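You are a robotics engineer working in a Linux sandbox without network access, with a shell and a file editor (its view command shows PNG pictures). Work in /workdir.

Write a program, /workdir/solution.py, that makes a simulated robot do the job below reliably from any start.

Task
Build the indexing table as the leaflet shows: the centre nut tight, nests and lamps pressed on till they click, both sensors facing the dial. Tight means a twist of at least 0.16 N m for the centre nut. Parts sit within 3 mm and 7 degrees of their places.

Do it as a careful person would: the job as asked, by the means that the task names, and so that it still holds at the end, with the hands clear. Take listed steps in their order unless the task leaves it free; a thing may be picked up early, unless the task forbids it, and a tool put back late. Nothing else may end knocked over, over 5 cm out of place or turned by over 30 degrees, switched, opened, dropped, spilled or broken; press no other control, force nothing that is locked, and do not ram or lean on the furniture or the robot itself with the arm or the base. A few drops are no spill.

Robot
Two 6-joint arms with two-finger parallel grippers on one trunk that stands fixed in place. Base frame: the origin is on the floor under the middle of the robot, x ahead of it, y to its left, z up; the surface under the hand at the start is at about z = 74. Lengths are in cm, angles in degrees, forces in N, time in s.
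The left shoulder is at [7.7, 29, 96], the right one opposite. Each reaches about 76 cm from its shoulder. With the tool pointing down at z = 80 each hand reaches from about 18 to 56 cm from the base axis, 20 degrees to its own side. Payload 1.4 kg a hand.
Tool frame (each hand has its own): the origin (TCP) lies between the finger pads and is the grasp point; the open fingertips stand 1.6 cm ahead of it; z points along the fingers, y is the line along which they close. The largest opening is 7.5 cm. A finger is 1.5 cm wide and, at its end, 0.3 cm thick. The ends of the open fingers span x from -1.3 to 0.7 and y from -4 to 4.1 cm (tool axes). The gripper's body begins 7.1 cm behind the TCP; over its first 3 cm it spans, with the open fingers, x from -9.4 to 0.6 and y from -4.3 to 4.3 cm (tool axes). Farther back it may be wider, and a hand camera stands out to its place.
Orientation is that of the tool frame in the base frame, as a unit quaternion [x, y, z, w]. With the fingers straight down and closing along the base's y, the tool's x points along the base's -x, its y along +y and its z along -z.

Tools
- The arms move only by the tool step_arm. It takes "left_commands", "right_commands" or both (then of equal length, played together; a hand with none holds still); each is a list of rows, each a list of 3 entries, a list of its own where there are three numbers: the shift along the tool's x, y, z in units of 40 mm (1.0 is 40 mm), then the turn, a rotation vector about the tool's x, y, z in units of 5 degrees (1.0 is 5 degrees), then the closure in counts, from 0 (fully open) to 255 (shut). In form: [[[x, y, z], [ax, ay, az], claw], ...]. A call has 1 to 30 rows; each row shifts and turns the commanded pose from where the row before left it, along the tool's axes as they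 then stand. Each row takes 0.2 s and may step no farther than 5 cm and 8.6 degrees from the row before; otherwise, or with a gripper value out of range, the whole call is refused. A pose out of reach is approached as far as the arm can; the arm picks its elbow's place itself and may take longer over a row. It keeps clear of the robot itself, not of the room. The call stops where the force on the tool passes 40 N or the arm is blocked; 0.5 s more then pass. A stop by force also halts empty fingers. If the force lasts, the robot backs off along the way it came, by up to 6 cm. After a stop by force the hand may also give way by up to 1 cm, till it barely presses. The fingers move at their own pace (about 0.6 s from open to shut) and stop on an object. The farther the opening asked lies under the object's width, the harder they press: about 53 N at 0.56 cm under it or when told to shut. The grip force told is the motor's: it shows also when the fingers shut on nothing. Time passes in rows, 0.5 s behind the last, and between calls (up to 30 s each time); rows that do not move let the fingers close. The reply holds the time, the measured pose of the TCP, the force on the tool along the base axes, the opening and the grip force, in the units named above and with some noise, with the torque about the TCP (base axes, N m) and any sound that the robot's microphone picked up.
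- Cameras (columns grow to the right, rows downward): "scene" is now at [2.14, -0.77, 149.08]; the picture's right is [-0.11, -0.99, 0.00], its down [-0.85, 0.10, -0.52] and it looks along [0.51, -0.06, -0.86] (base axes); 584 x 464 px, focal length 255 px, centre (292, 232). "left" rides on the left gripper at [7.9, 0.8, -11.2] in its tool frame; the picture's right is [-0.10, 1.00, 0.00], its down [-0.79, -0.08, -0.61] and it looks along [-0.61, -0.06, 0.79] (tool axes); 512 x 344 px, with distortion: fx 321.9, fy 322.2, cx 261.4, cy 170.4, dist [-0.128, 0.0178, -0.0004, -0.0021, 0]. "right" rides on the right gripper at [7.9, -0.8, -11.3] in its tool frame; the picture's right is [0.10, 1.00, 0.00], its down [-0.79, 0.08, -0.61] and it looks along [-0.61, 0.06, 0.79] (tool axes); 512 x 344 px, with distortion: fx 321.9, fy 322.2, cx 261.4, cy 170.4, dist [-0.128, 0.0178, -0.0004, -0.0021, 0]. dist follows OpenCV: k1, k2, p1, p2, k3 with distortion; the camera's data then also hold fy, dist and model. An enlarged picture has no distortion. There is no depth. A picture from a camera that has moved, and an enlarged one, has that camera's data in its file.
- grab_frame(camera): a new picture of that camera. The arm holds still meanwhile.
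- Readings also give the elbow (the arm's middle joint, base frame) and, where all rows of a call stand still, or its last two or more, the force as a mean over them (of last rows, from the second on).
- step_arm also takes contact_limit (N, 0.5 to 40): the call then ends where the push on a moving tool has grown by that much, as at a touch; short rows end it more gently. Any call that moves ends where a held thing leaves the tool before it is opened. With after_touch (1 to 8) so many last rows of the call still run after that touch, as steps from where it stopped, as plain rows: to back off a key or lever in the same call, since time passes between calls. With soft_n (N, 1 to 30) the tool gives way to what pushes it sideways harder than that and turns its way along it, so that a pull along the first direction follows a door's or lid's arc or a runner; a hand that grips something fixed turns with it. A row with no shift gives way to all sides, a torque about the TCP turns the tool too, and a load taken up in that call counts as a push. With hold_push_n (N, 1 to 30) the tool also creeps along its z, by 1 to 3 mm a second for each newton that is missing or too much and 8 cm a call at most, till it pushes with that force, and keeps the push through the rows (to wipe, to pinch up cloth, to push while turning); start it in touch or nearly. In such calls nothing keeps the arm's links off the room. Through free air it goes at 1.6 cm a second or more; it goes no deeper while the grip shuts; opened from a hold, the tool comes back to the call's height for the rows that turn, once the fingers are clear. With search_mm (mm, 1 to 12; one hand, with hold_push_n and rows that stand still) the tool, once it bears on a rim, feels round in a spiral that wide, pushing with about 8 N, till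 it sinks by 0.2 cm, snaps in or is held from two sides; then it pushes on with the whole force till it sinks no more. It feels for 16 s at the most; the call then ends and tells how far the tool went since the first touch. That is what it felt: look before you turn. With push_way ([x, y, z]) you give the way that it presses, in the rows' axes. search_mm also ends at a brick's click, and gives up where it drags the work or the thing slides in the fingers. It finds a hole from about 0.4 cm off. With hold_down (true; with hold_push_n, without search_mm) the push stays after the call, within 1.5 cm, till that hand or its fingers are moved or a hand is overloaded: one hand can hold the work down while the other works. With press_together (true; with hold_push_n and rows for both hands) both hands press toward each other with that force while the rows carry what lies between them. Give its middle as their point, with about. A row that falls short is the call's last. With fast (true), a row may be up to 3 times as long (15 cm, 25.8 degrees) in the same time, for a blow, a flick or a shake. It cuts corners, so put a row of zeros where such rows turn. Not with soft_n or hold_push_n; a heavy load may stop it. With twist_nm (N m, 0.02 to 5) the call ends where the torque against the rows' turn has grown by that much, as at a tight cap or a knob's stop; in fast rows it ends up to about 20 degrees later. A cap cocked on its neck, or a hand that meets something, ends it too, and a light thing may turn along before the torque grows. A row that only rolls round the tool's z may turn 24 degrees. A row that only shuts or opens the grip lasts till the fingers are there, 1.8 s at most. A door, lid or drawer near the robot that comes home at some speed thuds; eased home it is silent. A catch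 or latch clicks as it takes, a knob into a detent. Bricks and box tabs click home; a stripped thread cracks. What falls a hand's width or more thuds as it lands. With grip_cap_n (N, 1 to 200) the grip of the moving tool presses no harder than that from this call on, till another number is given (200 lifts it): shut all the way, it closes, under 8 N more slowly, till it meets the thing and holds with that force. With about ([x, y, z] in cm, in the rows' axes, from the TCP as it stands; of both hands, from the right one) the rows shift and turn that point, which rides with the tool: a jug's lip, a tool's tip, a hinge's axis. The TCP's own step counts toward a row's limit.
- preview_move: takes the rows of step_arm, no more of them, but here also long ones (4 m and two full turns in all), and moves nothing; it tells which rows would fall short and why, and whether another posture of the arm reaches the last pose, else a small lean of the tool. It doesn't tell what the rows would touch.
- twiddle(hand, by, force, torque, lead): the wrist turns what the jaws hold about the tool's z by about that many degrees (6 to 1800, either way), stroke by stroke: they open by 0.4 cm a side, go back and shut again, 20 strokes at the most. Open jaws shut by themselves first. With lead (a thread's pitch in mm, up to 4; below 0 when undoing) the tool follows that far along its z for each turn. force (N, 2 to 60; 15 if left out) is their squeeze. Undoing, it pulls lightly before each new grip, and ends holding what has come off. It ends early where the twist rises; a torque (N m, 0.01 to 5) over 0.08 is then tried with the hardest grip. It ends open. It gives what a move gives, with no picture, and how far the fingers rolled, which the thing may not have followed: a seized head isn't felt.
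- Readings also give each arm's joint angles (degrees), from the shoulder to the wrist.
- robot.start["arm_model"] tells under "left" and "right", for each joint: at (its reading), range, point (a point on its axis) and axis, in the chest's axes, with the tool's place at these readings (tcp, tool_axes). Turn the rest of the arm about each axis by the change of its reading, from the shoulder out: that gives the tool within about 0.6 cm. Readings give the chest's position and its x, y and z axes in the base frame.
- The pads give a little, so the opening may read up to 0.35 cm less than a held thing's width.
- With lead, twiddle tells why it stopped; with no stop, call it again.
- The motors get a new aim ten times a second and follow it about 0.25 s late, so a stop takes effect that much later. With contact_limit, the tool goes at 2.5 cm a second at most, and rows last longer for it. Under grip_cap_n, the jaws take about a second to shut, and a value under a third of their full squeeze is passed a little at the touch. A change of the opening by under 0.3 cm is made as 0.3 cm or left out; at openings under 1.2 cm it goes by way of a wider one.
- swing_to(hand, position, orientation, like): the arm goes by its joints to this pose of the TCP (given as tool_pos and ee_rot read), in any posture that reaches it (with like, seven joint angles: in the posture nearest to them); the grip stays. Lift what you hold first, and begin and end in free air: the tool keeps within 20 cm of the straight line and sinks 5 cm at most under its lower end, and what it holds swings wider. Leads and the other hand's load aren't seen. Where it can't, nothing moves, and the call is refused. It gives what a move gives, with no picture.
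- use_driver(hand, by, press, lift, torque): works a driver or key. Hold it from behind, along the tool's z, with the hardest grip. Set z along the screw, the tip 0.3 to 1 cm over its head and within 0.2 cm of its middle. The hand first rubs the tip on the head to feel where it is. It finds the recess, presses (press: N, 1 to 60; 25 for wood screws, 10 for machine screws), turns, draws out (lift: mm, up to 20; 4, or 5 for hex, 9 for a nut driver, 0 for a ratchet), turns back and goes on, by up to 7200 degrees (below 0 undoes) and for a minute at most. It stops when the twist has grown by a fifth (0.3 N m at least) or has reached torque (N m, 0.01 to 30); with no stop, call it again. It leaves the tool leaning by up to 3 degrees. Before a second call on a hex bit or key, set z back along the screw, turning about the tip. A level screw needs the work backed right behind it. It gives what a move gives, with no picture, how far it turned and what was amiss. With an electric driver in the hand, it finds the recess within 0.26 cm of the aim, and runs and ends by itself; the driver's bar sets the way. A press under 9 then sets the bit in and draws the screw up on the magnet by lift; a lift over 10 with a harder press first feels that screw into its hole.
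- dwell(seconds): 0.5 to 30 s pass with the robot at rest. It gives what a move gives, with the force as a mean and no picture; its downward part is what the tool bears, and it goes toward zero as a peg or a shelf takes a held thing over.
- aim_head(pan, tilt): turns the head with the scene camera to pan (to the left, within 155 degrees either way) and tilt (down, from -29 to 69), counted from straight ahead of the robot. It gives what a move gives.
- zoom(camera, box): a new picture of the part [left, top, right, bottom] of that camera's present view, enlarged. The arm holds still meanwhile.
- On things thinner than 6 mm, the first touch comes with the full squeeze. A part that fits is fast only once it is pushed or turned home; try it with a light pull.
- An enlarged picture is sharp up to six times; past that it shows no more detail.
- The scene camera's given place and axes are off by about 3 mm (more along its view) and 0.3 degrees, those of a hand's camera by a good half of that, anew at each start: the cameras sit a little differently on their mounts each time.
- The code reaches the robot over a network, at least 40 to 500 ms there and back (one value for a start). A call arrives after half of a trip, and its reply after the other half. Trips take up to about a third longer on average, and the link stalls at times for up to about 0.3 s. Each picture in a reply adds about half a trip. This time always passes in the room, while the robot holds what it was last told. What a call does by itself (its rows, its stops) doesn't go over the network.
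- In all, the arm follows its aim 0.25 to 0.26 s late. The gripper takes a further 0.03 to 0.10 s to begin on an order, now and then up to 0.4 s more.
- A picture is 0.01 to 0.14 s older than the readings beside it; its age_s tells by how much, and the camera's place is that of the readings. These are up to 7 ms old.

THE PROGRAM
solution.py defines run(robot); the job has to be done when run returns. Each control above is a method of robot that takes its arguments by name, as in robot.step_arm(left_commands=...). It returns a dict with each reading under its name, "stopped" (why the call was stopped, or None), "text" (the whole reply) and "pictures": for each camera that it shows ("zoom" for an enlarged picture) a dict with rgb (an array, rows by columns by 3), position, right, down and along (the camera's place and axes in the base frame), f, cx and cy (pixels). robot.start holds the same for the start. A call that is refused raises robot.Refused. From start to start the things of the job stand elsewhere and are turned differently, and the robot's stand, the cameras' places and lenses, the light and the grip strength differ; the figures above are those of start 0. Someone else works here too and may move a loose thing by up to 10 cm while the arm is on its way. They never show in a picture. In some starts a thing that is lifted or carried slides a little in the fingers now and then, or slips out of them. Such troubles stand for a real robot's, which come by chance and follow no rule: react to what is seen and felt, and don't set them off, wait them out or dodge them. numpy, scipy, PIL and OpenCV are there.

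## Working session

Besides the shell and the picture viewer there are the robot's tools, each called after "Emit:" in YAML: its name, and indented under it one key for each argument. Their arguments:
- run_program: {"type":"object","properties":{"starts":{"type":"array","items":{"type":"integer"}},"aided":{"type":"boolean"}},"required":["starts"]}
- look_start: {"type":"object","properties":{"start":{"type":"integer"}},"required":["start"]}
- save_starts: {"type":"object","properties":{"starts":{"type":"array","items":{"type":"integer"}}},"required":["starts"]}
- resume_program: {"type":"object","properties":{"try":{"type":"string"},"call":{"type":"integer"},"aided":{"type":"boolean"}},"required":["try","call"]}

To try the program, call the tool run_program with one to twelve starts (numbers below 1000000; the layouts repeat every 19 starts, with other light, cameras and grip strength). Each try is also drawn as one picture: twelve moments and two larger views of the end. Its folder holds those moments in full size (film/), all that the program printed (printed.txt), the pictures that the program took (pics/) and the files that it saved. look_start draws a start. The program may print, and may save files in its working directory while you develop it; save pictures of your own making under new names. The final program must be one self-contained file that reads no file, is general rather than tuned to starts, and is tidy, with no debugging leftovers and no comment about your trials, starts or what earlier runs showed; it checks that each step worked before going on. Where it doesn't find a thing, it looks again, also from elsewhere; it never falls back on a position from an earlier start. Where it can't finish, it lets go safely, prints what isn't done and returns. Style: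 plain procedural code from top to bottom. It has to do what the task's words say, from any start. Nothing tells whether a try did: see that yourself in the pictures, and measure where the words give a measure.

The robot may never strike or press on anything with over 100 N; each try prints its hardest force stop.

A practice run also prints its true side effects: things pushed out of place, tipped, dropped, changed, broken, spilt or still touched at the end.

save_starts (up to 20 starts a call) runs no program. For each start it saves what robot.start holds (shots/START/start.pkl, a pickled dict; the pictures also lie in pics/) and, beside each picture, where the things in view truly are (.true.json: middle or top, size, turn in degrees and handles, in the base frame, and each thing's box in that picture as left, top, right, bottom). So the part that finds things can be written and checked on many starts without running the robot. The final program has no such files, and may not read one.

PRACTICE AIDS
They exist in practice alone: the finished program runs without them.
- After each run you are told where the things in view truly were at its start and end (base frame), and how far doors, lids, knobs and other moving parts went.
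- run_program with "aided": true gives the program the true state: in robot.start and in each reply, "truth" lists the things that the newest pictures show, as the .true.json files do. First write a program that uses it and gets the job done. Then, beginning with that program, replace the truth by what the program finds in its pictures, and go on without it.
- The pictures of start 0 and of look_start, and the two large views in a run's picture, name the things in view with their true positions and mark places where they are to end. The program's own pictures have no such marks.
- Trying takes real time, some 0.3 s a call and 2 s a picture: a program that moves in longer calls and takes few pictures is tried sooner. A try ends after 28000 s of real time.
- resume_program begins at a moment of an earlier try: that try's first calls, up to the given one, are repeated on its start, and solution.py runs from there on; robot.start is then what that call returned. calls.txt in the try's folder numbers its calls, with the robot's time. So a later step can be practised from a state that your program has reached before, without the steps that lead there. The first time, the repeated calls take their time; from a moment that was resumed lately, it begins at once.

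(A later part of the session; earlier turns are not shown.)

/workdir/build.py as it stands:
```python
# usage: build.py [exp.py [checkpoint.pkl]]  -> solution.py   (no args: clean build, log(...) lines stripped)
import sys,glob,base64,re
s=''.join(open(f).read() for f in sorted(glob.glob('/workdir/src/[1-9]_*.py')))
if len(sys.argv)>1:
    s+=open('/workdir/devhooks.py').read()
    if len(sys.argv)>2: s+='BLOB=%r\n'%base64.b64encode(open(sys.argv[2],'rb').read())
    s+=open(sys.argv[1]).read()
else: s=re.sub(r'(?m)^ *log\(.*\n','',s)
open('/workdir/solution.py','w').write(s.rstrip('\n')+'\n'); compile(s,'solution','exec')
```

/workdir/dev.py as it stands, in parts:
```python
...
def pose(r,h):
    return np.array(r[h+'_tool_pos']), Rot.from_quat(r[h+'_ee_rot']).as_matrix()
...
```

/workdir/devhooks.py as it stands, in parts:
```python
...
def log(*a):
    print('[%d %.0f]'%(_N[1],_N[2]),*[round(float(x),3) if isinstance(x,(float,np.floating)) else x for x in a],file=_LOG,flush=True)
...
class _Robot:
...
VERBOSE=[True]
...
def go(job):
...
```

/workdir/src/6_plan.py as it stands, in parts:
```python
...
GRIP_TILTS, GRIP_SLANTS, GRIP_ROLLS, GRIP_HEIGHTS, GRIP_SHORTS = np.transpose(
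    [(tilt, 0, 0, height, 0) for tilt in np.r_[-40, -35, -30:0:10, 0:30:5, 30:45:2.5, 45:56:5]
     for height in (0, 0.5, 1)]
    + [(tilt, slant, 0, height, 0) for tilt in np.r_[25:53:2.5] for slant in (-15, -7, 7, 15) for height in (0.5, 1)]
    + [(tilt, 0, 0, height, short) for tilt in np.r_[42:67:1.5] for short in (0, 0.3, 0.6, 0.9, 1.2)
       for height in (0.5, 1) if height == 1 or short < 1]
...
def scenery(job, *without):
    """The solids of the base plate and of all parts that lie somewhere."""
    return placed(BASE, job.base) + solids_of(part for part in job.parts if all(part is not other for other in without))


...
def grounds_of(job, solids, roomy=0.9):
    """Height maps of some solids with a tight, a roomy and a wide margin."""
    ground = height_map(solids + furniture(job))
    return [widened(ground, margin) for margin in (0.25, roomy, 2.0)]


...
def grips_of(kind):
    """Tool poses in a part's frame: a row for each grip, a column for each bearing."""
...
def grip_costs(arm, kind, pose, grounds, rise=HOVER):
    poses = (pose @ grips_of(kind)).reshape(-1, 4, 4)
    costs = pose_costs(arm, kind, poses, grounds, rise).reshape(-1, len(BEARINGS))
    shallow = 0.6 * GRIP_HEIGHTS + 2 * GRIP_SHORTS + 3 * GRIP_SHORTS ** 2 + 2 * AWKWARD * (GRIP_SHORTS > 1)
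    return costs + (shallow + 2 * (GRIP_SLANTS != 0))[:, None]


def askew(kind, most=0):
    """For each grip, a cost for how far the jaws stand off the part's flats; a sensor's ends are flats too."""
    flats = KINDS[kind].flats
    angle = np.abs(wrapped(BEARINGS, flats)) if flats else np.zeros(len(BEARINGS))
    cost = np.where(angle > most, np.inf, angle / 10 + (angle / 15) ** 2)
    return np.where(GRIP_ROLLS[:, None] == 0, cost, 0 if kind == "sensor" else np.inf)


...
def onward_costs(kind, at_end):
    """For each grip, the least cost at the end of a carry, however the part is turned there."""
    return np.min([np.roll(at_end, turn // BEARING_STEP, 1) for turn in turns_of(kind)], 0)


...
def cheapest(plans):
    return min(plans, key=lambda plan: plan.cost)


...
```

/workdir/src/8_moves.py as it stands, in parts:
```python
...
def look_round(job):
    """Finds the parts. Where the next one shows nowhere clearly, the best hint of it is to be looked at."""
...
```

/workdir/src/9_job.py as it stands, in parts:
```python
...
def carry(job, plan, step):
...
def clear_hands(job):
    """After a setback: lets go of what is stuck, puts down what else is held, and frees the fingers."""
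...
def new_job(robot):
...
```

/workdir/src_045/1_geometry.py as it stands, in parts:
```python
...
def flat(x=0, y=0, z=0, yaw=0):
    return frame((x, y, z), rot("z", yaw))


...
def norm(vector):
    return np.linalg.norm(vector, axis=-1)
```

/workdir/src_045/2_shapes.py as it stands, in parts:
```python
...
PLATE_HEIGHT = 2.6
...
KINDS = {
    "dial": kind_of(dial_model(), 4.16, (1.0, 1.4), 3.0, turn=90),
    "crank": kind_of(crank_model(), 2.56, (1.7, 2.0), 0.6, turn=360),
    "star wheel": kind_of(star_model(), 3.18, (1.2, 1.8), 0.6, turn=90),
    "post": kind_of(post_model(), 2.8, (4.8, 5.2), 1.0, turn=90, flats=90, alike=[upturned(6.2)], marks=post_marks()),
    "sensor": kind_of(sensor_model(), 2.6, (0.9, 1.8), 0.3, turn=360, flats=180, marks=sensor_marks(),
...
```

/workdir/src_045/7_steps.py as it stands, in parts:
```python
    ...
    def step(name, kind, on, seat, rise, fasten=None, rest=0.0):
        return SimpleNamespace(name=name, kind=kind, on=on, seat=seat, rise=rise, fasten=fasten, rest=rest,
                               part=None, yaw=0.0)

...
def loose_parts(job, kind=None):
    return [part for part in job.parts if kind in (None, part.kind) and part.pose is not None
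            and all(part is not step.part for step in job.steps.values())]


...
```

Emit:
run_program:
  starts: [256,264,265,266,267,268,269,270,271,272,273,274]

```text
start 256: the program ran to its end; ended at 1609 s after 1147 calls; force stops 0; side effects: none; picture: runs/047_start256/film.png
truly, at the start (base frame, cm): short bush middle [50.0, -51.8, 74.6], turned 142.0 degrees; tall bush middle [31.1, 2.3, 74.9], turned 6.0 degrees; drive crank middle [30.7, -21.2, 75.4], turned -136.0 degrees; star wheel middle [31.9, 14.2, 75.8], turned 83.0 degrees; dial plate middle [54.0, 22.6, 75.1], turned -160.0 degrees; red workpiece middle [32.3, -39.8, 75.2], turned -116.0 degrees; yellow workpiece middle [41.1, -49.3, 75.2], turned -32.0 degrees; green workpiece middle [33.9, -10.1, 75.2], turned -136.0 degrees; blue workpiece middle [39.3, -35.8, 75.2], turned 45.0 degrees; sensor post middle [43.1, 43.3, 77.6], turned 78.0 degrees; light sensor middle [62.3, 44.7, 75.4], turned -113.0 degrees; sensor post middle [40.6, 20.0, 77.6], turned 122.0 degrees; light sensor middle [67.7, 0.4, 75.4], turned -106.0 degrees; centre nut middle [61.5, 4.4, 74.8], turned -110.0 degrees; dial nest middle [67.1, -37.1, 74.9], turned -125.0 degrees; dial nest middle [32.9, -32.4, 74.9], turned 26.0 degrees
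truly, at the end (base frame, cm): tall bush middle [46.0, -3.0, 77.5], turned 76.0 degrees; drive crank middle [46.0, -11.0, 79.2], turned -90.0 degrees; star wheel middle [46.0, -3.0, 80.2], turned -91.0 degrees; dial plate middle [46.0, -3.0, 82.1], turned -91.0 degrees; red workpiece middle [40.6, -2.9, 83.9], turned 100.0 degrees; yellow workpiece middle [45.9, -8.4, 83.9], turned -15.0 degrees; green workpiece middle [51.4, -3.2, 83.9], turned -149.0 degrees; blue workpiece middle [46.1, 2.3, 83.9], turned -32.0 degrees; sensor post middle [46.0, 6.6, 80.2], turned -88.0 degrees; light sensor middle [55.2, -3.0, 84.2], turned -90.0 degrees; sensor post middle [55.6, -3.0, 80.2], turned 90.0 degrees; light sensor middle [46.0, 6.1, 84.2], turned 2.0 degrees; centre nut middle [46.0, -3.0, 84.1], turned -71.0 degrees; dial nest middle [40.6, -2.9, 82.6], turned -154.0 degrees; dial nest middle [46.1, 2.4, 82.6], turned 39.0 degrees; dial nest middle [45.9, -8.4, 82.6], turned 109.0 degrees

start 264: the program ran to its end; ended at 1565 s after 1031 calls; force stops 0; side effects: none; picture: runs/047_start264/film.png
truly, at the start (base frame, cm): short bush middle [30.2, 11.0, 74.6], turned -20.0 degrees; tall bush middle [30.3, 20.2, 74.9], turned 8.0 degrees; drive crank middle [34.0, -22.7, 75.4], turned -8.0 degrees; star wheel middle [35.9, 30.8, 75.8], turned -85.0 degrees; dial plate middle [53.5, 26.0, 75.1], turned 36.0 degrees; red workpiece middle [61.5, -24.4, 75.2], turned -108.0 degrees; yellow workpiece middle [35.0, -33.6, 75.2], turned -73.0 degrees; green workpiece middle [34.4, -45.4, 75.2], turned -179.0 degrees; blue workpiece middle [44.5, -43.7, 75.2], turned -17.0 degrees; sensor post middle [41.9, 51.2, 77.6], turned 57.0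 degrees; light sensor middle [64.1, 43.4, 75.4], turned -12.0 degrees; sensor post middle [37.8, 19.5, 77.6], turned -70.0 degrees; light sensor middle [58.0, 42.3, 75.4], turned 125.0 degrees; centre nut middle [61.9, -2.3, 74.8], turned 68.0 degrees; dial nest middle [66.2, -13.8, 74.9], turned -165.0 degrees; dial nest middle [31.5, 3.6, 74.9], turned 116.0 degrees
truly, at the end (base frame, cm): short bush middle [46.0, -5.0, 77.2], turned -80.0 degrees; tall bush middle [46.0, 2.0, 77.5], turned 33.0 degrees; drive crank middle [46.0, -6.0, 79.2], turned -90.0 degrees; star wheel middle [46.0, 2.0, 80.2], turned -91.0 degrees; dial plate middle [46.0, 2.0, 82.1], turned 89.0 degrees; red workpiece middle [40.6, 2.0, 83.9], turned -164.0 degrees; yellow workpiece middle [45.8, -3.5, 83.9], turned -160.0 degrees; green workpiece middle [51.4, 1.9, 83.9], turned -44.0 degrees; blue workpiece middle [46.1, 7.3, 83.9], turned -43.0 degrees; sensor post middle [46.0, 11.6, 80.2], turned -180.0 degrees; light sensor middle [46.0, 11.1, 84.2], turned 0.0 degrees; sensor post middle [55.6, 2.0, 80.2], turned 1.0 degrees; light sensor middle [55.1, 2.0, 84.2], turned -89.0 degrees; centre nut middle [46.0, 2.0, 84.1], turned 138.0 degrees; dial nest middle [40.6, 2.1, 82.6], turned 144.0 degrees; dial nest middle [46.1, 7.4, 82.6], turned -41.0 degrees

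start 265: the program ran to its end; ended at 1565 s after 960 calls; force stops 0; side effects: none; picture: runs/047_start265/film.png
truly, at the start (base frame, cm): short bush middle [60.1, -16.7, 74.6], turned 50.0 degrees; tall bush middle [48.9, 59.0, 74.9], turned 37.0 degrees; drive crank middle [35.4, -3.8, 75.4], turned -149.0 degrees; star wheel middle [29.9, 38.7, 75.8], turned 122.0 degrees; dial plate middle [48.0, 41.6, 75.1], turned -81.0 degrees; red workpiece middle [38.5, -22.3, 75.2], turned 1.0 degrees; yellow workpiece middle [29.6, -32.7, 75.2], turned -166.0 degrees; green workpiece middle [25.6, -13.0, 75.2], turned 22.0 degrees; blue workpiece middle [46.1, -5.2, 75.2], turned 147.0 degrees; sensor post middle [37.6, 54.5, 77.6], turned 172.0 degrees; light sensor middle [54.6, 56.3, 75.4], turned 71.0 degrees; sensor post middle [62.6, 62.7, 77.6], turned 153.0 degrees; light sensor middle [62.5, 39.8, 75.4], turned 157.0 degrees; centre nut middle [30.3, 57.2, 74.8], turned 43.0 degrees; dial nest middle [62.2, 1.4, 74.9], turned 173.0 degrees; dial nest middle [60.3, 12.2, 74.9], turned -47.0 degrees
truly, at the end (base frame, cm): short bush middle [41.0, 10.0, 77.2], turned 104.0 degrees; drive crank middle [41.0, 9.0, 79.2], turned -90.0 degrees; star wheel middle [41.0, 17.0, 80.2], turned 90.0 degrees; dial plate middle [41.0, 17.0, 82.1], turned -90.0 degrees; red workpiece middle [35.6, 17.0, 83.9], turned -45.0 degrees; yellow workpiece middle [41.0, 11.6, 83.9], turned 163.0 degrees; green workpiece middle [46.4, 17.0, 83.9], turned 77.0 degrees; blue workpiece middle [41.1, 22.3, 83.9], turned 46.0 degrees; sensor post middle [50.6, 17.0, 80.2], turned 90.0 degrees; light sensor middle [41.0, 26.1, 84.2], turned 0.0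 degrees; sensor post middle [41.0, 26.6, 80.2], turned 89.0 degrees; light sensor middle [50.1, 17.0, 84.2], turned -90.0 degrees; centre nut middle [41.0, 17.0, 84.1], turned -87.0 degrees; dial nest middle [35.6, 17.0, 82.6], turned 158.0 degrees; dial nest middle [46.4, 16.9, 82.6], turned -28.0 degrees; dial nest middle [41.0, 11.6, 82.6], turned -167.0 degrees
far sensor: it isn't where it was

start 266: the program ran to its end; ended at 1588 s after 1118 calls; force stops 0; side effects: none; picture: runs/047_start266/film.png
truly, at the start (base frame, cm): short bush middle [31.6, -18.4, 74.6], turned 41.0 degrees; tall bush middle [51.5, 18.7, 74.9], turned -76.0 degrees; drive crank middle [32.2, -30.2, 75.4], turned 146.0 degrees; star wheel middle [39.4, 37.1, 75.8], turned 179.0 degrees; dial plate middle [69.6, 38.9, 75.1], turned -157.0 degrees; red workpiece middle [48.1, -42.7, 75.2], turned -153.0 degrees; yellow workpiece middle [30.9, -9.7, 75.2], turned 45.0 degrees; green workpiece middle [34.9, -50.9, 75.2], turned 61.0 degrees; blue workpiece middle [67.4, -32.7, 75.2], turned -131.0 degrees; sensor post middle [37.6, 27.2, 77.6], turned 137.0 degrees; light sensor middle [48.7, 39.6, 75.4], turned -104.0 degrees; sensor post middle [61.8, 13.7, 77.6], turned -41.0 degrees; light sensor middle [31.7, 38.9, 75.4], turned 109.0 degrees; centre nut middle [31.3, 3.8, 74.8], turned 169.0 degrees; dial nest middle [45.3, -32.2, 74.9], turned 119.0 degrees; dial nest middle [45.7, -21.7, 74.9], turned 49.0 degrees
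truly, at the end (base frame, cm): short bush middle [46.0, -5.0, 77.2], turned 22.0 degrees; tall bush middle [46.0, 2.0, 77.5], turned 162.0 degrees; drive crank middle [46.0, -6.0, 79.2], turned -90.0 degrees; star wheel middle [46.0, 2.0, 80.2], turned 180.0 degrees; dial plate middle [46.0, 2.0, 82.1], turned -180.0 degrees; red workpiece middle [40.6, 2.0, 83.9], turned -159.0 degrees; yellow workpiece middle [46.0, -3.4, 83.9], turned -44.0 degrees; green workpiece middle [51.4, 2.0, 83.9], turned 63.0 degrees; blue workpiece middle [46.0, 7.3, 83.9], turned -132.0 degrees; sensor post middle [55.6, 2.0, 80.2], turned 90.0 degrees; light sensor middle [55.2, 2.0, 84.2], turned -90.0 degrees; sensor post middle [46.0, 11.6, 80.2], turned -90.0 degrees; light sensor middle [46.0, 11.1, 84.2], turned 0.0 degrees; centre nut middle [46.0, 2.0, 84.1], turned -12.0 degrees; dial nest middle [51.4, 2.0, 82.6], turned -130.0 degrees; dial nest middle [46.0, -3.4, 82.6], turned -81.0 degrees
red workpiece: it isn't where it was
left post: it slipped out of the fingers

start 267: the program ran to its end; ended at 1739 s after 1199 calls; force stops 0; side effects: none; picture: runs/047_start267/film.png
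truly, at the start (base frame, cm): short bush middle [33.7, 19.0, 74.6], turned 65.0 degrees; tall bush middle [31.0, 32.5, 74.9], turned -80.0 degrees; drive crank middle [58.7, -40.2, 75.4], turned 168.0 degrees; star wheel middle [42.2, 55.7, 75.8], turned -168.0 degrees; dial plate middle [46.7, 37.1, 75.1], turned 6.0 degrees; red workpiece middle [59.9, -8.3, 75.2], turned -43.0 degrees; yellow workpiece middle [44.8, -42.5, 75.2], turned -165.0 degrees; green workpiece middle [54.6, -29.3, 75.2], turned -19.0 degrees; blue workpiece middle [49.0, -28.8, 75.2], turned 141.0 degrees; light sensor middle [54.9, 55.9, 75.4], turned -158.0 degrees; sensor post middle [33.0, 38.6, 77.6], turned 26.0 degrees; light sensor middle [59.1, 30.2, 75.4], turned 45.0 degrees; centre nut middle [62.0, 23.3, 74.8], turned -141.0 degrees; dial nest middle [34.1, -7.8, 74.9], turned 73.0 degrees; dial nest middle [32.6, 3.4, 74.9], turned -5.0 degrees; dial nest middle [61.3, 2.5, 74.9], turned 113.0 degrees
truly, at the end (base frame, cm): short bush middle [46.0, 5.0, 77.2], turned -66.0 degrees; tall bush middle [46.0, 12.0, 77.5], turned -80.0 degrees; drive crank middle [46.0, 4.0, 79.2], turned -90.0 degrees; star wheel middle [46.0, 12.0, 80.2], turned 180.0 degrees; dial plate middle [46.0, 12.0, 82.1], turned -1.0 degrees; red workpiece middle [40.6, 12.1, 83.9], turned -18.0 degrees; yellow workpiece middle [45.9, 6.5, 83.9], turned 150.0 degrees; green workpiece middle [51.4, 11.9, 83.9], turned -42.0 degrees; blue workpiece middle [46.0, 17.3, 83.9], turned 103.0 degrees; sensor post middle [46.0, 21.6, 80.2], turned 90.0 degrees; light sensor middle [46.0, 21.2, 84.2], turned 0.0 degrees; sensor post middle [55.6, 12.0, 80.2], turned 90.0 degrees; light sensor middle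 [55.1, 12.0, 84.2], turned -90.0 degrees; centre nut middle [46.0, 12.0, 84.1], turned -70.0 degrees; dial nest middle [46.0, 17.4, 82.6], turned -44.0 degrees; dial nest middle [51.4, 11.9, 82.6], turned 109.0 degrees

start 268: the program ran to its end; ended at 1762 s after 1175 calls; force stops 0; side effects: none; picture: runs/047_start268/film.png
truly, at the start (base frame, cm): short bush middle [58.8, -23.5, 74.6], turned 43.0 degrees; tall bush middle [34.7, 33.5, 74.9], turned -81.0 degrees; drive crank middle [39.8, -44.1, 75.4], turned -162.0 degrees; star wheel middle [55.5, 44.9, 75.8], turned -150.0 degrees; dial plate middle [59.5, 25.9, 75.1], turned -82.0 degrees; red workpiece middle [52.6, -55.6, 75.2], turned -58.0 degrees; yellow workpiece middle [76.4, -35.2, 75.2], turned 49.0 degrees; green workpiece middle [44.6, -33.4, 75.2], turned -155.0 degrees; blue workpiece middle [34.5, -26.8, 75.2], turned 30.0 degrees; sensor post middle [55.1, 13.2, 77.6], turned 96.0 degrees; light sensor middle [68.4, 3.6, 75.4], turned -105.0 degrees; sensor post middle [39.9, 29.8, 77.6], turned -121.0 degrees; light sensor middle [36.6, 39.3, 75.4], turned 19.0 degrees; centre nut middle [36.9, 2.1, 74.8], turned 114.0 degrees; dial nest middle [69.7, -6.0, 74.9], turned 67.0 degrees; dial nest middle [64.7, -33.1, 74.9], turned -115.0 degrees
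truly, at the end (base frame, cm): tall bush middle [51.0, -3.0, 77.5], turned -101.0 degrees; drive crank middle [51.0, -11.0, 79.2], turned -90.0 degrees; star wheel middle [51.0, -3.0, 80.2], turned 180.0 degrees; dial plate middle [51.0, -3.0, 82.1], turned -91.0 degrees; red workpiece middle [45.6, -3.0, 83.9], turned -69.0 degrees; yellow workpiece middle [50.9, -8.5, 83.9], turned 78.0 degrees; green workpiece middle [56.4, -3.1, 83.9], turned 155.0 degrees; blue workpiece middle [51.1, 2.4, 83.9], turned -27.0 degrees; sensor post middle [51.0, 6.6, 80.2], turned 0.0 degrees; light sensor middle [51.0, 6.2, 84.2], turned 0.0 degrees; sensor post middle [60.6, -3.1, 80.2], turned 0.0 degrees; light sensor middle [60.2, -3.1, 84.2], turned -90.0 degrees; centre nut middle [51.0, -3.0, 84.1], turned -115.0 degrees; dial nest middle [45.6, -3.0, 82.6], turned 29.0 degrees; dial nest middle [56.4, -3.1, 82.6], turned -81.0 degrees; dial nest middle [51.1, 2.4, 82.6], turned -5.0 degrees

start 269: the program ran to its end; ended at 1505 s after 1061 calls; force stops 0; side effects: none; picture: runs/047_start269/film.png
truly, at the start (base frame, cm): short bush middle [40.9, -32.7, 74.6], turned 149.0 degrees; tall bush middle [29.1, 49.5, 74.9], turned -147.0 degrees; drive crank middle [33.4, -23.6, 75.4], turned -161.0 degrees; star wheel middle [36.9, 26.3, 75.8], turned 45.0 degrees; dial plate middle [53.5, 30.6, 75.1], turned 173.0 degrees; red workpiece middle [31.1, -4.3, 75.2], turned 71.0 degrees; yellow workpiece middle [63.1, -32.5, 75.2], turned 161.0 degrees; green workpiece middle [66.9, -9.9, 75.2], turned -65.0 degrees; blue workpiece middle [50.0, -38.6, 75.2], turned -145.0 degrees; sensor post middle [48.8, 48.0, 77.6], turned 178.0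 degrees; sensor post middle [64.9, 30.4, 77.6], turned -82.0 degrees; light sensor middle [35.4, 54.9, 75.4], turned -16.0 degrees; centre nut middle [32.6, 42.6, 74.8], turned -18.0 degrees; dial nest middle [44.1, -22.7, 74.9], turned -54.0 degrees; dial nest middle [73.9, -16.6, 74.9], turned 180.0 degrees; dial nest middle [62.5, 10.4, 74.9], turned 117.0 degrees
truly, at the end (base frame, cm): tall bush middle [46.0, 7.0, 77.5], turned 13.0 degrees; drive crank middle [46.0, -1.0, 79.2], turned -90.0 degrees; star wheel middle [46.0, 7.0, 80.2], turned 91.0 degrees; dial plate middle [46.0, 7.0, 82.1], turned 180.0 degrees; red workpiece middle [40.6, 7.0, 83.9], turned -30.0 degrees; yellow workpiece middle [46.0, 1.6, 83.9], turned 133.0 degrees; green workpiece middle [51.4, 7.0, 83.9], turned -64.0 degrees; blue workpiece middle [46.0, 12.4, 83.9], turned 179.0 degrees; sensor post middle [55.6, 7.0, 80.2], turned 90.0 degrees; light sensor middle [46.0, 16.1, 84.2], turned -2.0 degrees; sensor post middle [46.0, 16.6, 80.2], turned 178.0 degrees; light sensor middle [55.2, 7.0, 84.2], turned -90.0 degrees; centre nut middle [46.0, 7.0, 84.1], turned 2.0 degrees; dial nest middle [51.4, 7.0, 82.6], turned -71.0 degrees; dial nest middle [40.6, 7.0, 82.6], turned -175.0 degrees; dial nest middle [46.0, 12.4, 82.6], turned -153.0 degrees

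start 270: the program ran to its end; ended at 1547 s after 1003 calls; force stops 0; side effects: none; picture: runs/047_start270/film.png
truly, at the start (base frame, cm): short bush middle [34.0, 9.3, 74.6], turned 178.0 degrees; tall bush middle [32.3, -3.0, 74.9], turned 53.0 degrees; drive crank middle [56.5, -50.5, 75.4], turned -19.0 degrees; star wheel middle [62.4, 39.8, 75.8], turned 61.0 degrees; dial plate middle [47.5, 17.6, 75.1], turned 178.0 degrees; red workpiece middle [60.1, -26.3, 75.2], turned 1.0 degrees; yellow workpiece middle [54.6, -31.1, 75.2], turned -68.0 degrees; green workpiece middle [51.0, -41.0, 75.2], turned -4.0 degrees; blue workpiece middle [36.8, -44.6, 75.2], turned -94.0 degrees; sensor post middle [40.2, 33.1, 77.6], turned -54.0 degrees; light sensor middle [34.7, 18.0, 75.4], turned 59.0 degrees; sensor post middle [35.0, 40.2, 77.6], turned 111.0 degrees; light sensor middle [41.0, 44.9, 75.4], turned 65.0 degrees; centre nut middle [63.6, -6.3, 74.8], turned -130.0 degrees; dial nest middle [65.1, 2.2, 74.9], turned 96.0 degrees; dial nest middle [43.4, -47.9, 74.9], turned -142.0 degrees
truly, at the end (base frame, cm): short bush middle [46.0, -10.0, 77.2], turned -31.0 degrees; tall bush middle [46.0, -3.0, 77.5], turned -76.0 degrees; drive crank middle [46.0, -11.0, 79.2], turned -90.0 degrees; star wheel middle [46.0, -3.0, 80.2], turned -1.0 degrees; dial plate middle [46.0, -3.0, 82.1], turned 179.0 degrees; red workpiece middle [40.6, -3.0, 83.9], turned -43.0 degrees; yellow workpiece middle [45.9, -8.4, 83.9], turned 116.0 degrees; green workpiece middle [51.4, -3.1, 83.9], turned 109.0 degrees; blue workpiece middle [46.1, 2.4, 83.9], turned -121.0 degrees; sensor post middle [55.6, -3.0, 80.2], turned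 0.0 degrees; light sensor middle [46.0, 6.2, 84.2], turned 0.0 degrees; sensor post middle [46.0, 6.6, 80.2], turned 90.0 degrees; light sensor middle [55.2, -3.0, 84.2], turned -90.0 degrees; centre nut middle [46.0, -3.0, 84.1], turned -61.0 degrees; dial nest middle [40.6, -2.9, 82.6], turned -50.0 degrees; dial nest middle [46.1, 2.4, 82.6], turned -42.0 degrees
short bush: it isn't where it was

start 271: the program ran to its end; ended at 1691 s after 1089 calls; force stops 0; side effects: none; picture: runs/047_start271/film.png
truly, at the start (base frame, cm): short bush middle [34.3, -13.0, 74.6], turned 39.0 degrees; tall bush middle [37.5, 18.3, 74.9], turned -6.0 degrees; drive crank middle [33.7, -28.8, 75.4], turned -89.0 degrees; star wheel middle [37.6, 29.9, 75.8], turned -140.0 degrees; dial plate middle [58.3, 45.2, 75.1], turned 14.0 degrees; red workpiece middle [58.8, -27.6, 75.2], turned 70.0 degrees; yellow workpiece middle [43.2, -35.9, 75.2], turned 5.0 degrees; green workpiece middle [64.6, -14.0, 75.2], turned -93.0 degrees; blue workpiece middle [42.4, -49.1, 75.2], turned 24.0 degrees; sensor post middle [37.6, 46.8, 77.6], turned 44.0 degrees; light sensor middle [35.3, 41.1, 75.4], turned -49.0 degrees; sensor post middle [48.2, 30.0, 77.6], turned -61.0 degrees; light sensor middle [54.2, 20.2, 75.4], turned -102.0 degrees; centre nut middle [43.8, 42.2, 74.8], turned 142.0 degrees; dial nest middle [43.8, -42.2, 74.9], turned 116.0 degrees; dial nest middle [50.9, -33.9, 74.9], turned 145.0 degrees
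truly, at the end (base frame, cm): tall bush middle [46.0, 2.0, 77.5], turned -2.0 degrees; drive crank middle [46.0, -6.0, 79.2], turned -90.0 degrees; star wheel middle [46.0, 2.0, 80.2], turned 89.0 degrees; dial plate middle [46.0, 2.0, 82.1], turned -1.0 degrees; red workpiece middle [40.6, 2.0, 83.9], turned 35.0 degrees; yellow workpiece middle [45.9, -3.5, 83.9], turned -50.0 degrees; green workpiece middle [51.4, 1.9, 83.9], turned -94.0 degrees; blue workpiece middle [46.2, 7.3, 83.9], turned -12.0 degrees; sensor post middle [55.6, 2.0, 80.2], turned 90.0 degrees; light sensor middle [46.0, 11.2, 84.2], turned 0.0 degrees; sensor post middle [46.0, 11.6, 80.2], turned -90.0 degrees; light sensor middle [55.2, 2.0, 84.2], turned -89.0 degrees; centre nut middle [46.0, 2.0, 84.1], turned -178.0 degrees; dial nest middle [51.4, 1.9, 82.6], turned -173.0 degrees; dial nest middle [45.9, -3.4, 82.6], turned -137.0 degrees; dial nest middle [40.6, 2.1, 82.6], turned 95.0 degrees
tall bush: it slipped out of the fingers
nest for blue: it isn't where it was

start 272: the program ran to its end; ended at 1665 s after 1109 calls; force stops 0; side effects: none; picture: runs/047_start272/film.png
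truly, at the start (base frame, cm): short bush middle [33.1, -18.0, 74.6], turned 91.0 degrees; tall bush middle [33.9, 6.9, 74.9], turned -50.0 degrees; drive crank middle [38.6, -57.1, 75.4], turned 58.0 degrees; star wheel middle [38.2, 16.6, 75.8], turned -76.0 degrees; dial plate middle [53.8, 20.1, 75.1], turned -173.0 degrees; red workpiece middle [49.0, -43.9, 75.2], turned -79.0 degrees; yellow workpiece middle [38.9, -39.6, 75.2], turned -14.0 degrees; blue workpiece middle [32.1, -43.5, 75.2], turned 18.0 degrees; sensor post middle [38.7, 29.5, 77.6], turned -54.0 degrees; light sensor middle [43.0, 44.3, 75.4], turned 8.0 degrees; sensor post middle [54.3, 38.9, 77.6], turned -3.0 degrees; light sensor middle [62.1, 6.1, 75.4], turned -103.0 degrees; centre nut middle [31.6, -0.1, 74.8], turned -174.0 degrees; dial nest middle [31.5, -33.8, 74.9], turned -133.0 degrees; dial nest middle [40.8, -30.3, 74.9], turned 66.0 degrees; dial nest middle [55.4, -58.8, 74.9], turned 143.0 degrees
truly, at the end (base frame, cm): tall bush middle [46.0, -8.0, 77.5], turned -50.0 degrees; drive crank middle [46.0, -16.0, 79.2], turned -90.0 degrees; star wheel middle [46.0, -8.0, 80.2], turned 179.0 degrees; dial plate middle [46.0, -8.0, 82.1], turned 180.0 degrees; red workpiece middle [40.6, -8.0, 83.9], turned 111.0 degrees; yellow workpiece middle [46.0, -13.4, 83.9], turned -29.0 degrees; green workpiece middle [51.3, -8.0, 83.9], turned 100.0 degrees; blue workpiece middle [46.0, -2.6, 83.9], turned -33.0 degrees; sensor post middle [46.0, 1.6, 80.2], turned -90.0 degrees; light sensor middle [55.1, -8.0, 84.2], turned -90.0 degrees; sensor post middle [55.6, -8.0, 80.2], turned 0.0 degrees; light sensor middle [46.0, 1.2, 84.2], turned 0.0 degrees; centre nut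 middle [46.0, -8.0, 84.1], turned -104.0 degrees; dial nest middle [51.4, -8.1, 82.6], turned -2.0 degrees; dial nest middle [46.0, -2.6, 82.6], turned -173.0 degrees; dial nest middle [46.0, -13.4, 82.6], turned 103.0 degrees
tall bush: it isn't where it was
crank: it slipped out of the fingers

start 273: the program ran to its end; ended at 1642 s after 1036 calls; force stops 0; side effects: none; picture: runs/047_start273/film.png
truly, at the start (base frame, cm): short bush middle [62.8, -21.2, 74.6], turned -5.0 degrees; tall bush middle [48.5, 46.2, 74.9], turned 120.0 degrees; drive crank middle [34.7, -27.3, 75.4], turned -38.0 degrees; star wheel middle [60.8, 18.5, 75.8], turned -140.0 degrees; dial plate middle [64.8, 36.7, 75.1], turned -30.0 degrees; red workpiece middle [55.5, -45.6, 75.2], turned -148.0 degrees; yellow workpiece middle [32.0, -41.0, 75.2], turned 109.0 degrees; green workpiece middle [38.3, -46.6, 75.2], turned 141.0 degrees; blue workpiece middle [60.2, -35.9, 75.2], turned -28.0 degrees; sensor post middle [36.9, 30.2, 77.6], turned 13.0 degrees; light sensor middle [34.3, 41.1, 75.4], turned 116.0 degrees; sensor post middle [45.6, 17.2, 77.6], turned 44.0 degrees; light sensor middle [48.3, 32.2, 75.4], turned 170.0 degrees; centre nut middle [39.2, 49.4, 74.8], turned 14.0 degrees; dial nest middle [54.7, -20.3, 74.9], turned 168.0 degrees; dial nest middle [47.6, -48.0, 74.9], turned -164.0 degrees
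truly, at the end (base frame, cm): short bush middle [46.0, -5.0, 77.2], turned 45.0 degrees; tall bush middle [46.0, 2.0, 77.5], turned 160.0 degrees; drive crank middle [46.0, -6.0, 79.2], turned -90.0 degrees; star wheel middle [46.0, 2.0, 80.2], turned -90.0 degrees; dial plate middle [46.0, 2.0, 82.1], turned -91.0 degrees; red workpiece middle [40.6, 2.0, 83.9], turned -140.0 degrees; yellow workpiece middle [45.9, -3.4, 83.9], turned 25.0 degrees; green workpiece middle [51.3, 1.9, 83.9], turned 97.0 degrees; blue workpiece middle [46.1, 7.4, 83.9], turned -14.0 degrees; sensor post middle [46.0, 11.6, 80.2], turned 90.0 degrees; light sensor middle [46.1, 11.1, 84.2], turned 1.0 degrees; sensor post middle [55.6, 2.0, 80.2], turned 90.0 degrees; light sensor middle [55.2, 2.0, 84.2], turned -90.0 degrees; centre nut middle [46.0, 2.0, 84.1], turned -44.0 degrees; dial nest middle [51.4, 1.9, 82.6], turned -108.0 degrees; dial nest middle [45.9, -3.4, 82.6], turned -50.0 degrees

start 274: the program ran to its end; ended at 1480 s after 1040 calls; force stops 0; side effects: none; picture: runs/047_start274/film.png
truly, at the start (base frame, cm): short bush middle [31.3, 1.0, 74.6], turned -121.0 degrees; tall bush middle [31.9, -7.8, 74.9], turned -52.0 degrees; drive crank middle [35.3, -41.1, 75.4], turned -112.0 degrees; star wheel middle [35.7, 26.9, 75.8], turned 13.0 degrees; dial plate middle [53.5, 29.0, 75.1], turned -82.0 degrees; red workpiece middle [54.6, -28.1, 75.2], turned -84.0 degrees; yellow workpiece middle [39.7, -26.0, 75.2], turned -140.0 degrees; green workpiece middle [32.1, -21.4, 75.2], turned 100.0 degrees; blue workpiece middle [65.9, -47.1, 75.2], turned 86.0 degrees; sensor post middle [37.0, 44.2, 77.6], turned 77.0 degrees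; light sensor middle [35.4, 36.5, 75.4], turned 98.0 degrees; sensor post middle [42.4, 40.9, 77.6], turned 138.0 degrees; light sensor middle [41.7, 50.2, 75.4], turned -78.0 degrees; centre nut middle [77.0, 24.4, 74.8], turned -59.0 degrees; dial nest middle [54.8, -22.3, 74.9], turned 78.0 degrees; dial nest middle [43.9, -19.3, 74.9], turned -40.0 degrees
truly, at the end (base frame, cm): short bush middle [46.0, -5.0, 77.2], turned 119.0 degrees; tall bush middle [46.0, 2.0, 77.5], turned -153.0 degrees; drive crank middle [46.0, -6.0, 79.2], turned -90.0 degrees; star wheel middle [46.0, 2.0, 80.2], turned 1.0 degrees; dial plate middle [46.0, 2.0, 82.1], turned -89.0 degrees; red workpiece middle [40.6, 2.0, 83.9], turned -140.0 degrees; yellow workpiece middle [46.1, -3.5, 83.9], turned 151.0 degrees; green workpiece middle [51.4, 2.0, 83.9], turned 100.0 degrees; blue workpiece middle [45.9, 7.4, 83.9], turned 176.0 degrees; sensor post middle [46.0, 11.6, 80.2], turned -179.0 degrees; light sensor middle [46.0, 11.1, 84.2], turned 1.0 degrees; sensor post middle [55.6, 2.0, 80.2], turned -180.0 degrees; light sensor middle [55.2, 2.0, 84.2], turned -89.0 degrees; centre nut middle [46.0, 2.0, 84.1], turned -18.0 degrees; dial nest middle [40.6, 1.9, 82.6], turned 48.0 degrees; dial nest middle [51.4, 2.1, 82.6], turned 65.0 degrees
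nest for blue: it isn't where it was
```

```bash
cd /workdir; grep -h END runs/047_start*/log.txt | cut -c1-30 | tr '\n' ';'; echo; for d in runs/047_start*; do grep -hE "CARRY.*slant -?[1-9]|TROUBLE|FAILED|CRASH" $d/log.txt | sed "s/array//g; s/  */ /g; s/^/${d: -3} /" | cut -c1-170; done; grep -h "CARRY nut" runs/047_start256/log.txt | cut -c1-200; grep -h "HOME" runs/047_start*/log.txt | awk '{for(i=1;i<=NF;i++) if($i ~ /^\[/ && i>3){print $(i-1); break}}' | sort -n | uniq -c | tr '\n' ';'
```

```text
[1147 1609] END 20 real 1379.8;[1031 1565] END 20 real 1277.6;[960 1564] END 20 real 1301.73;[1118 1588] END 20 real 1444.1;[1199 1739] END 20 real 1425.9;[1175 1762] END 20 real 1455.5;[1061 1505] END 20 real 1288.0;[1003 1547] END 20 real 1277.9;[1089 1691] END 20 real 1400.9;[1109 1664] END 20 real 1411.4;[1036 1642] END 20 real 1388.2;[1040 1480] END 20 real 1249.7;
265 [778 1287] TROUBLE far sensor it isn't where it was 
266 [779 1124] TROUBLE red workpiece it isn't where it was 
266 [898 1273] TROUBLE left post it slipped out of the fingers 
270 [90 133] TROUBLE short bush it isn't where it was 
271 [71 98] TROUBLE tall bush it slipped out of the fingers 
271 [498 797] TROUBLE nest for blue it isn't where it was 
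272 [57 76] TROUBLE tall bush it isn't where it was 
272 [162 218] TROUBLE crank it slipped out of the fingers 
274 [497 730] TROUBLE nest for blue it isn't where it was 
[287 391] CARRY nut -> centre nut left tilt 32.5 short 0.0 slant 0.0 cost 3.182 from [61.47  3.79 74.  ] lean 0
    211 0;     12 1;      8 2;      4 3;      3 5;      2 7;
```

```bash
cd /workdir; cat > x20.py <<'E'

_shut_in=shut_in; HID=[]
def shut_in(job,part): return False if any(part is p for p in HID) else _shut_in(job,part)
_np2=next_plan
def next_plan(job,step):
    if HID and HID[0].kind==step.kind and len(HID)==1:
        HID.append(None); log('FORGET',HID[0].pose[:3,3]); HID[0].pose=None; look_round(job)
        if HID[0].pose is not None: log('FOUND',HID[0].pose[:3,3],HID[0].astray)
    return _np2(job,step)
def run(robot):
    robot=_Robot(robot); VERBOSE[0]=False; KEEP[0]=True
    job=new_job(robot); look_round(job)
    rng=np.random.default_rng(int(abs(sum(job.arms['left'].errors))*1e6)%100000)
    kinds=list(rng.permutation(['nut','nut','nest','nest','red workpiece','sensor','sensor','green lamp','red lamp']))
    for kind in kinds*2:
        try:
            part=min(loose_parts(job,kind),key=lambda p:p.pose[0,3]); K=KINDS[kind]
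            x,y=(rng.uniform(16,20),rng.choice([-1,1])*rng.uniform(2,5)) if kind=='sensor' else (12.2+K.radius+rng.uniform(.9,1.5),rng.uniform(-3,3))
            spot=job.base@flat(x,y,-PLATE_HEIGHT,rng.uniform(0,360))
            if min(norm(p.pose[:2,3]-spot[:2,3])-KINDS[p.kind].radius for p in loose_parts(job) if p is not part)<K.radius+1.5: continue
            grounds=grounds_of(job,scenery(job,part)); plans=[]
            for hand,arm in job.arms.items():
                c=grip_costs(arm,kind,part.pose,grounds)+askew(kind)+onward_costs(kind,grip_costs(arm,kind,spot,grounds))+np.where((GRIP_SLANTS==0)&(GRIP_SHORTS==0),0,np.inf)[:,None]
                best=np.unravel_index(c.argmin(),c.shape)
                plans.append(SimpleNamespace(cost=c[best],arm=arm,part=part,grip=grips_of(kind)[best],spot=spot,choice=(hand,*best)))
            plan=cheapest(plans)
            if plan.cost>14: log('NO PLAN',kind,x,y,plan.cost); continue
            carry(job,plan,None)
            if part.moves: log('HIDDEN',kind,x,y); HID.append(part); part.moves=0; break
        except Exception as e:
            log('TROUBLE setup',kind,e,'' if type(e) is RuntimeError else traceback.format_exc())
            clear_hands(job); look_round(job)
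    go(job)
E
python3 build.py x20.py
```

```text
(no output)
```

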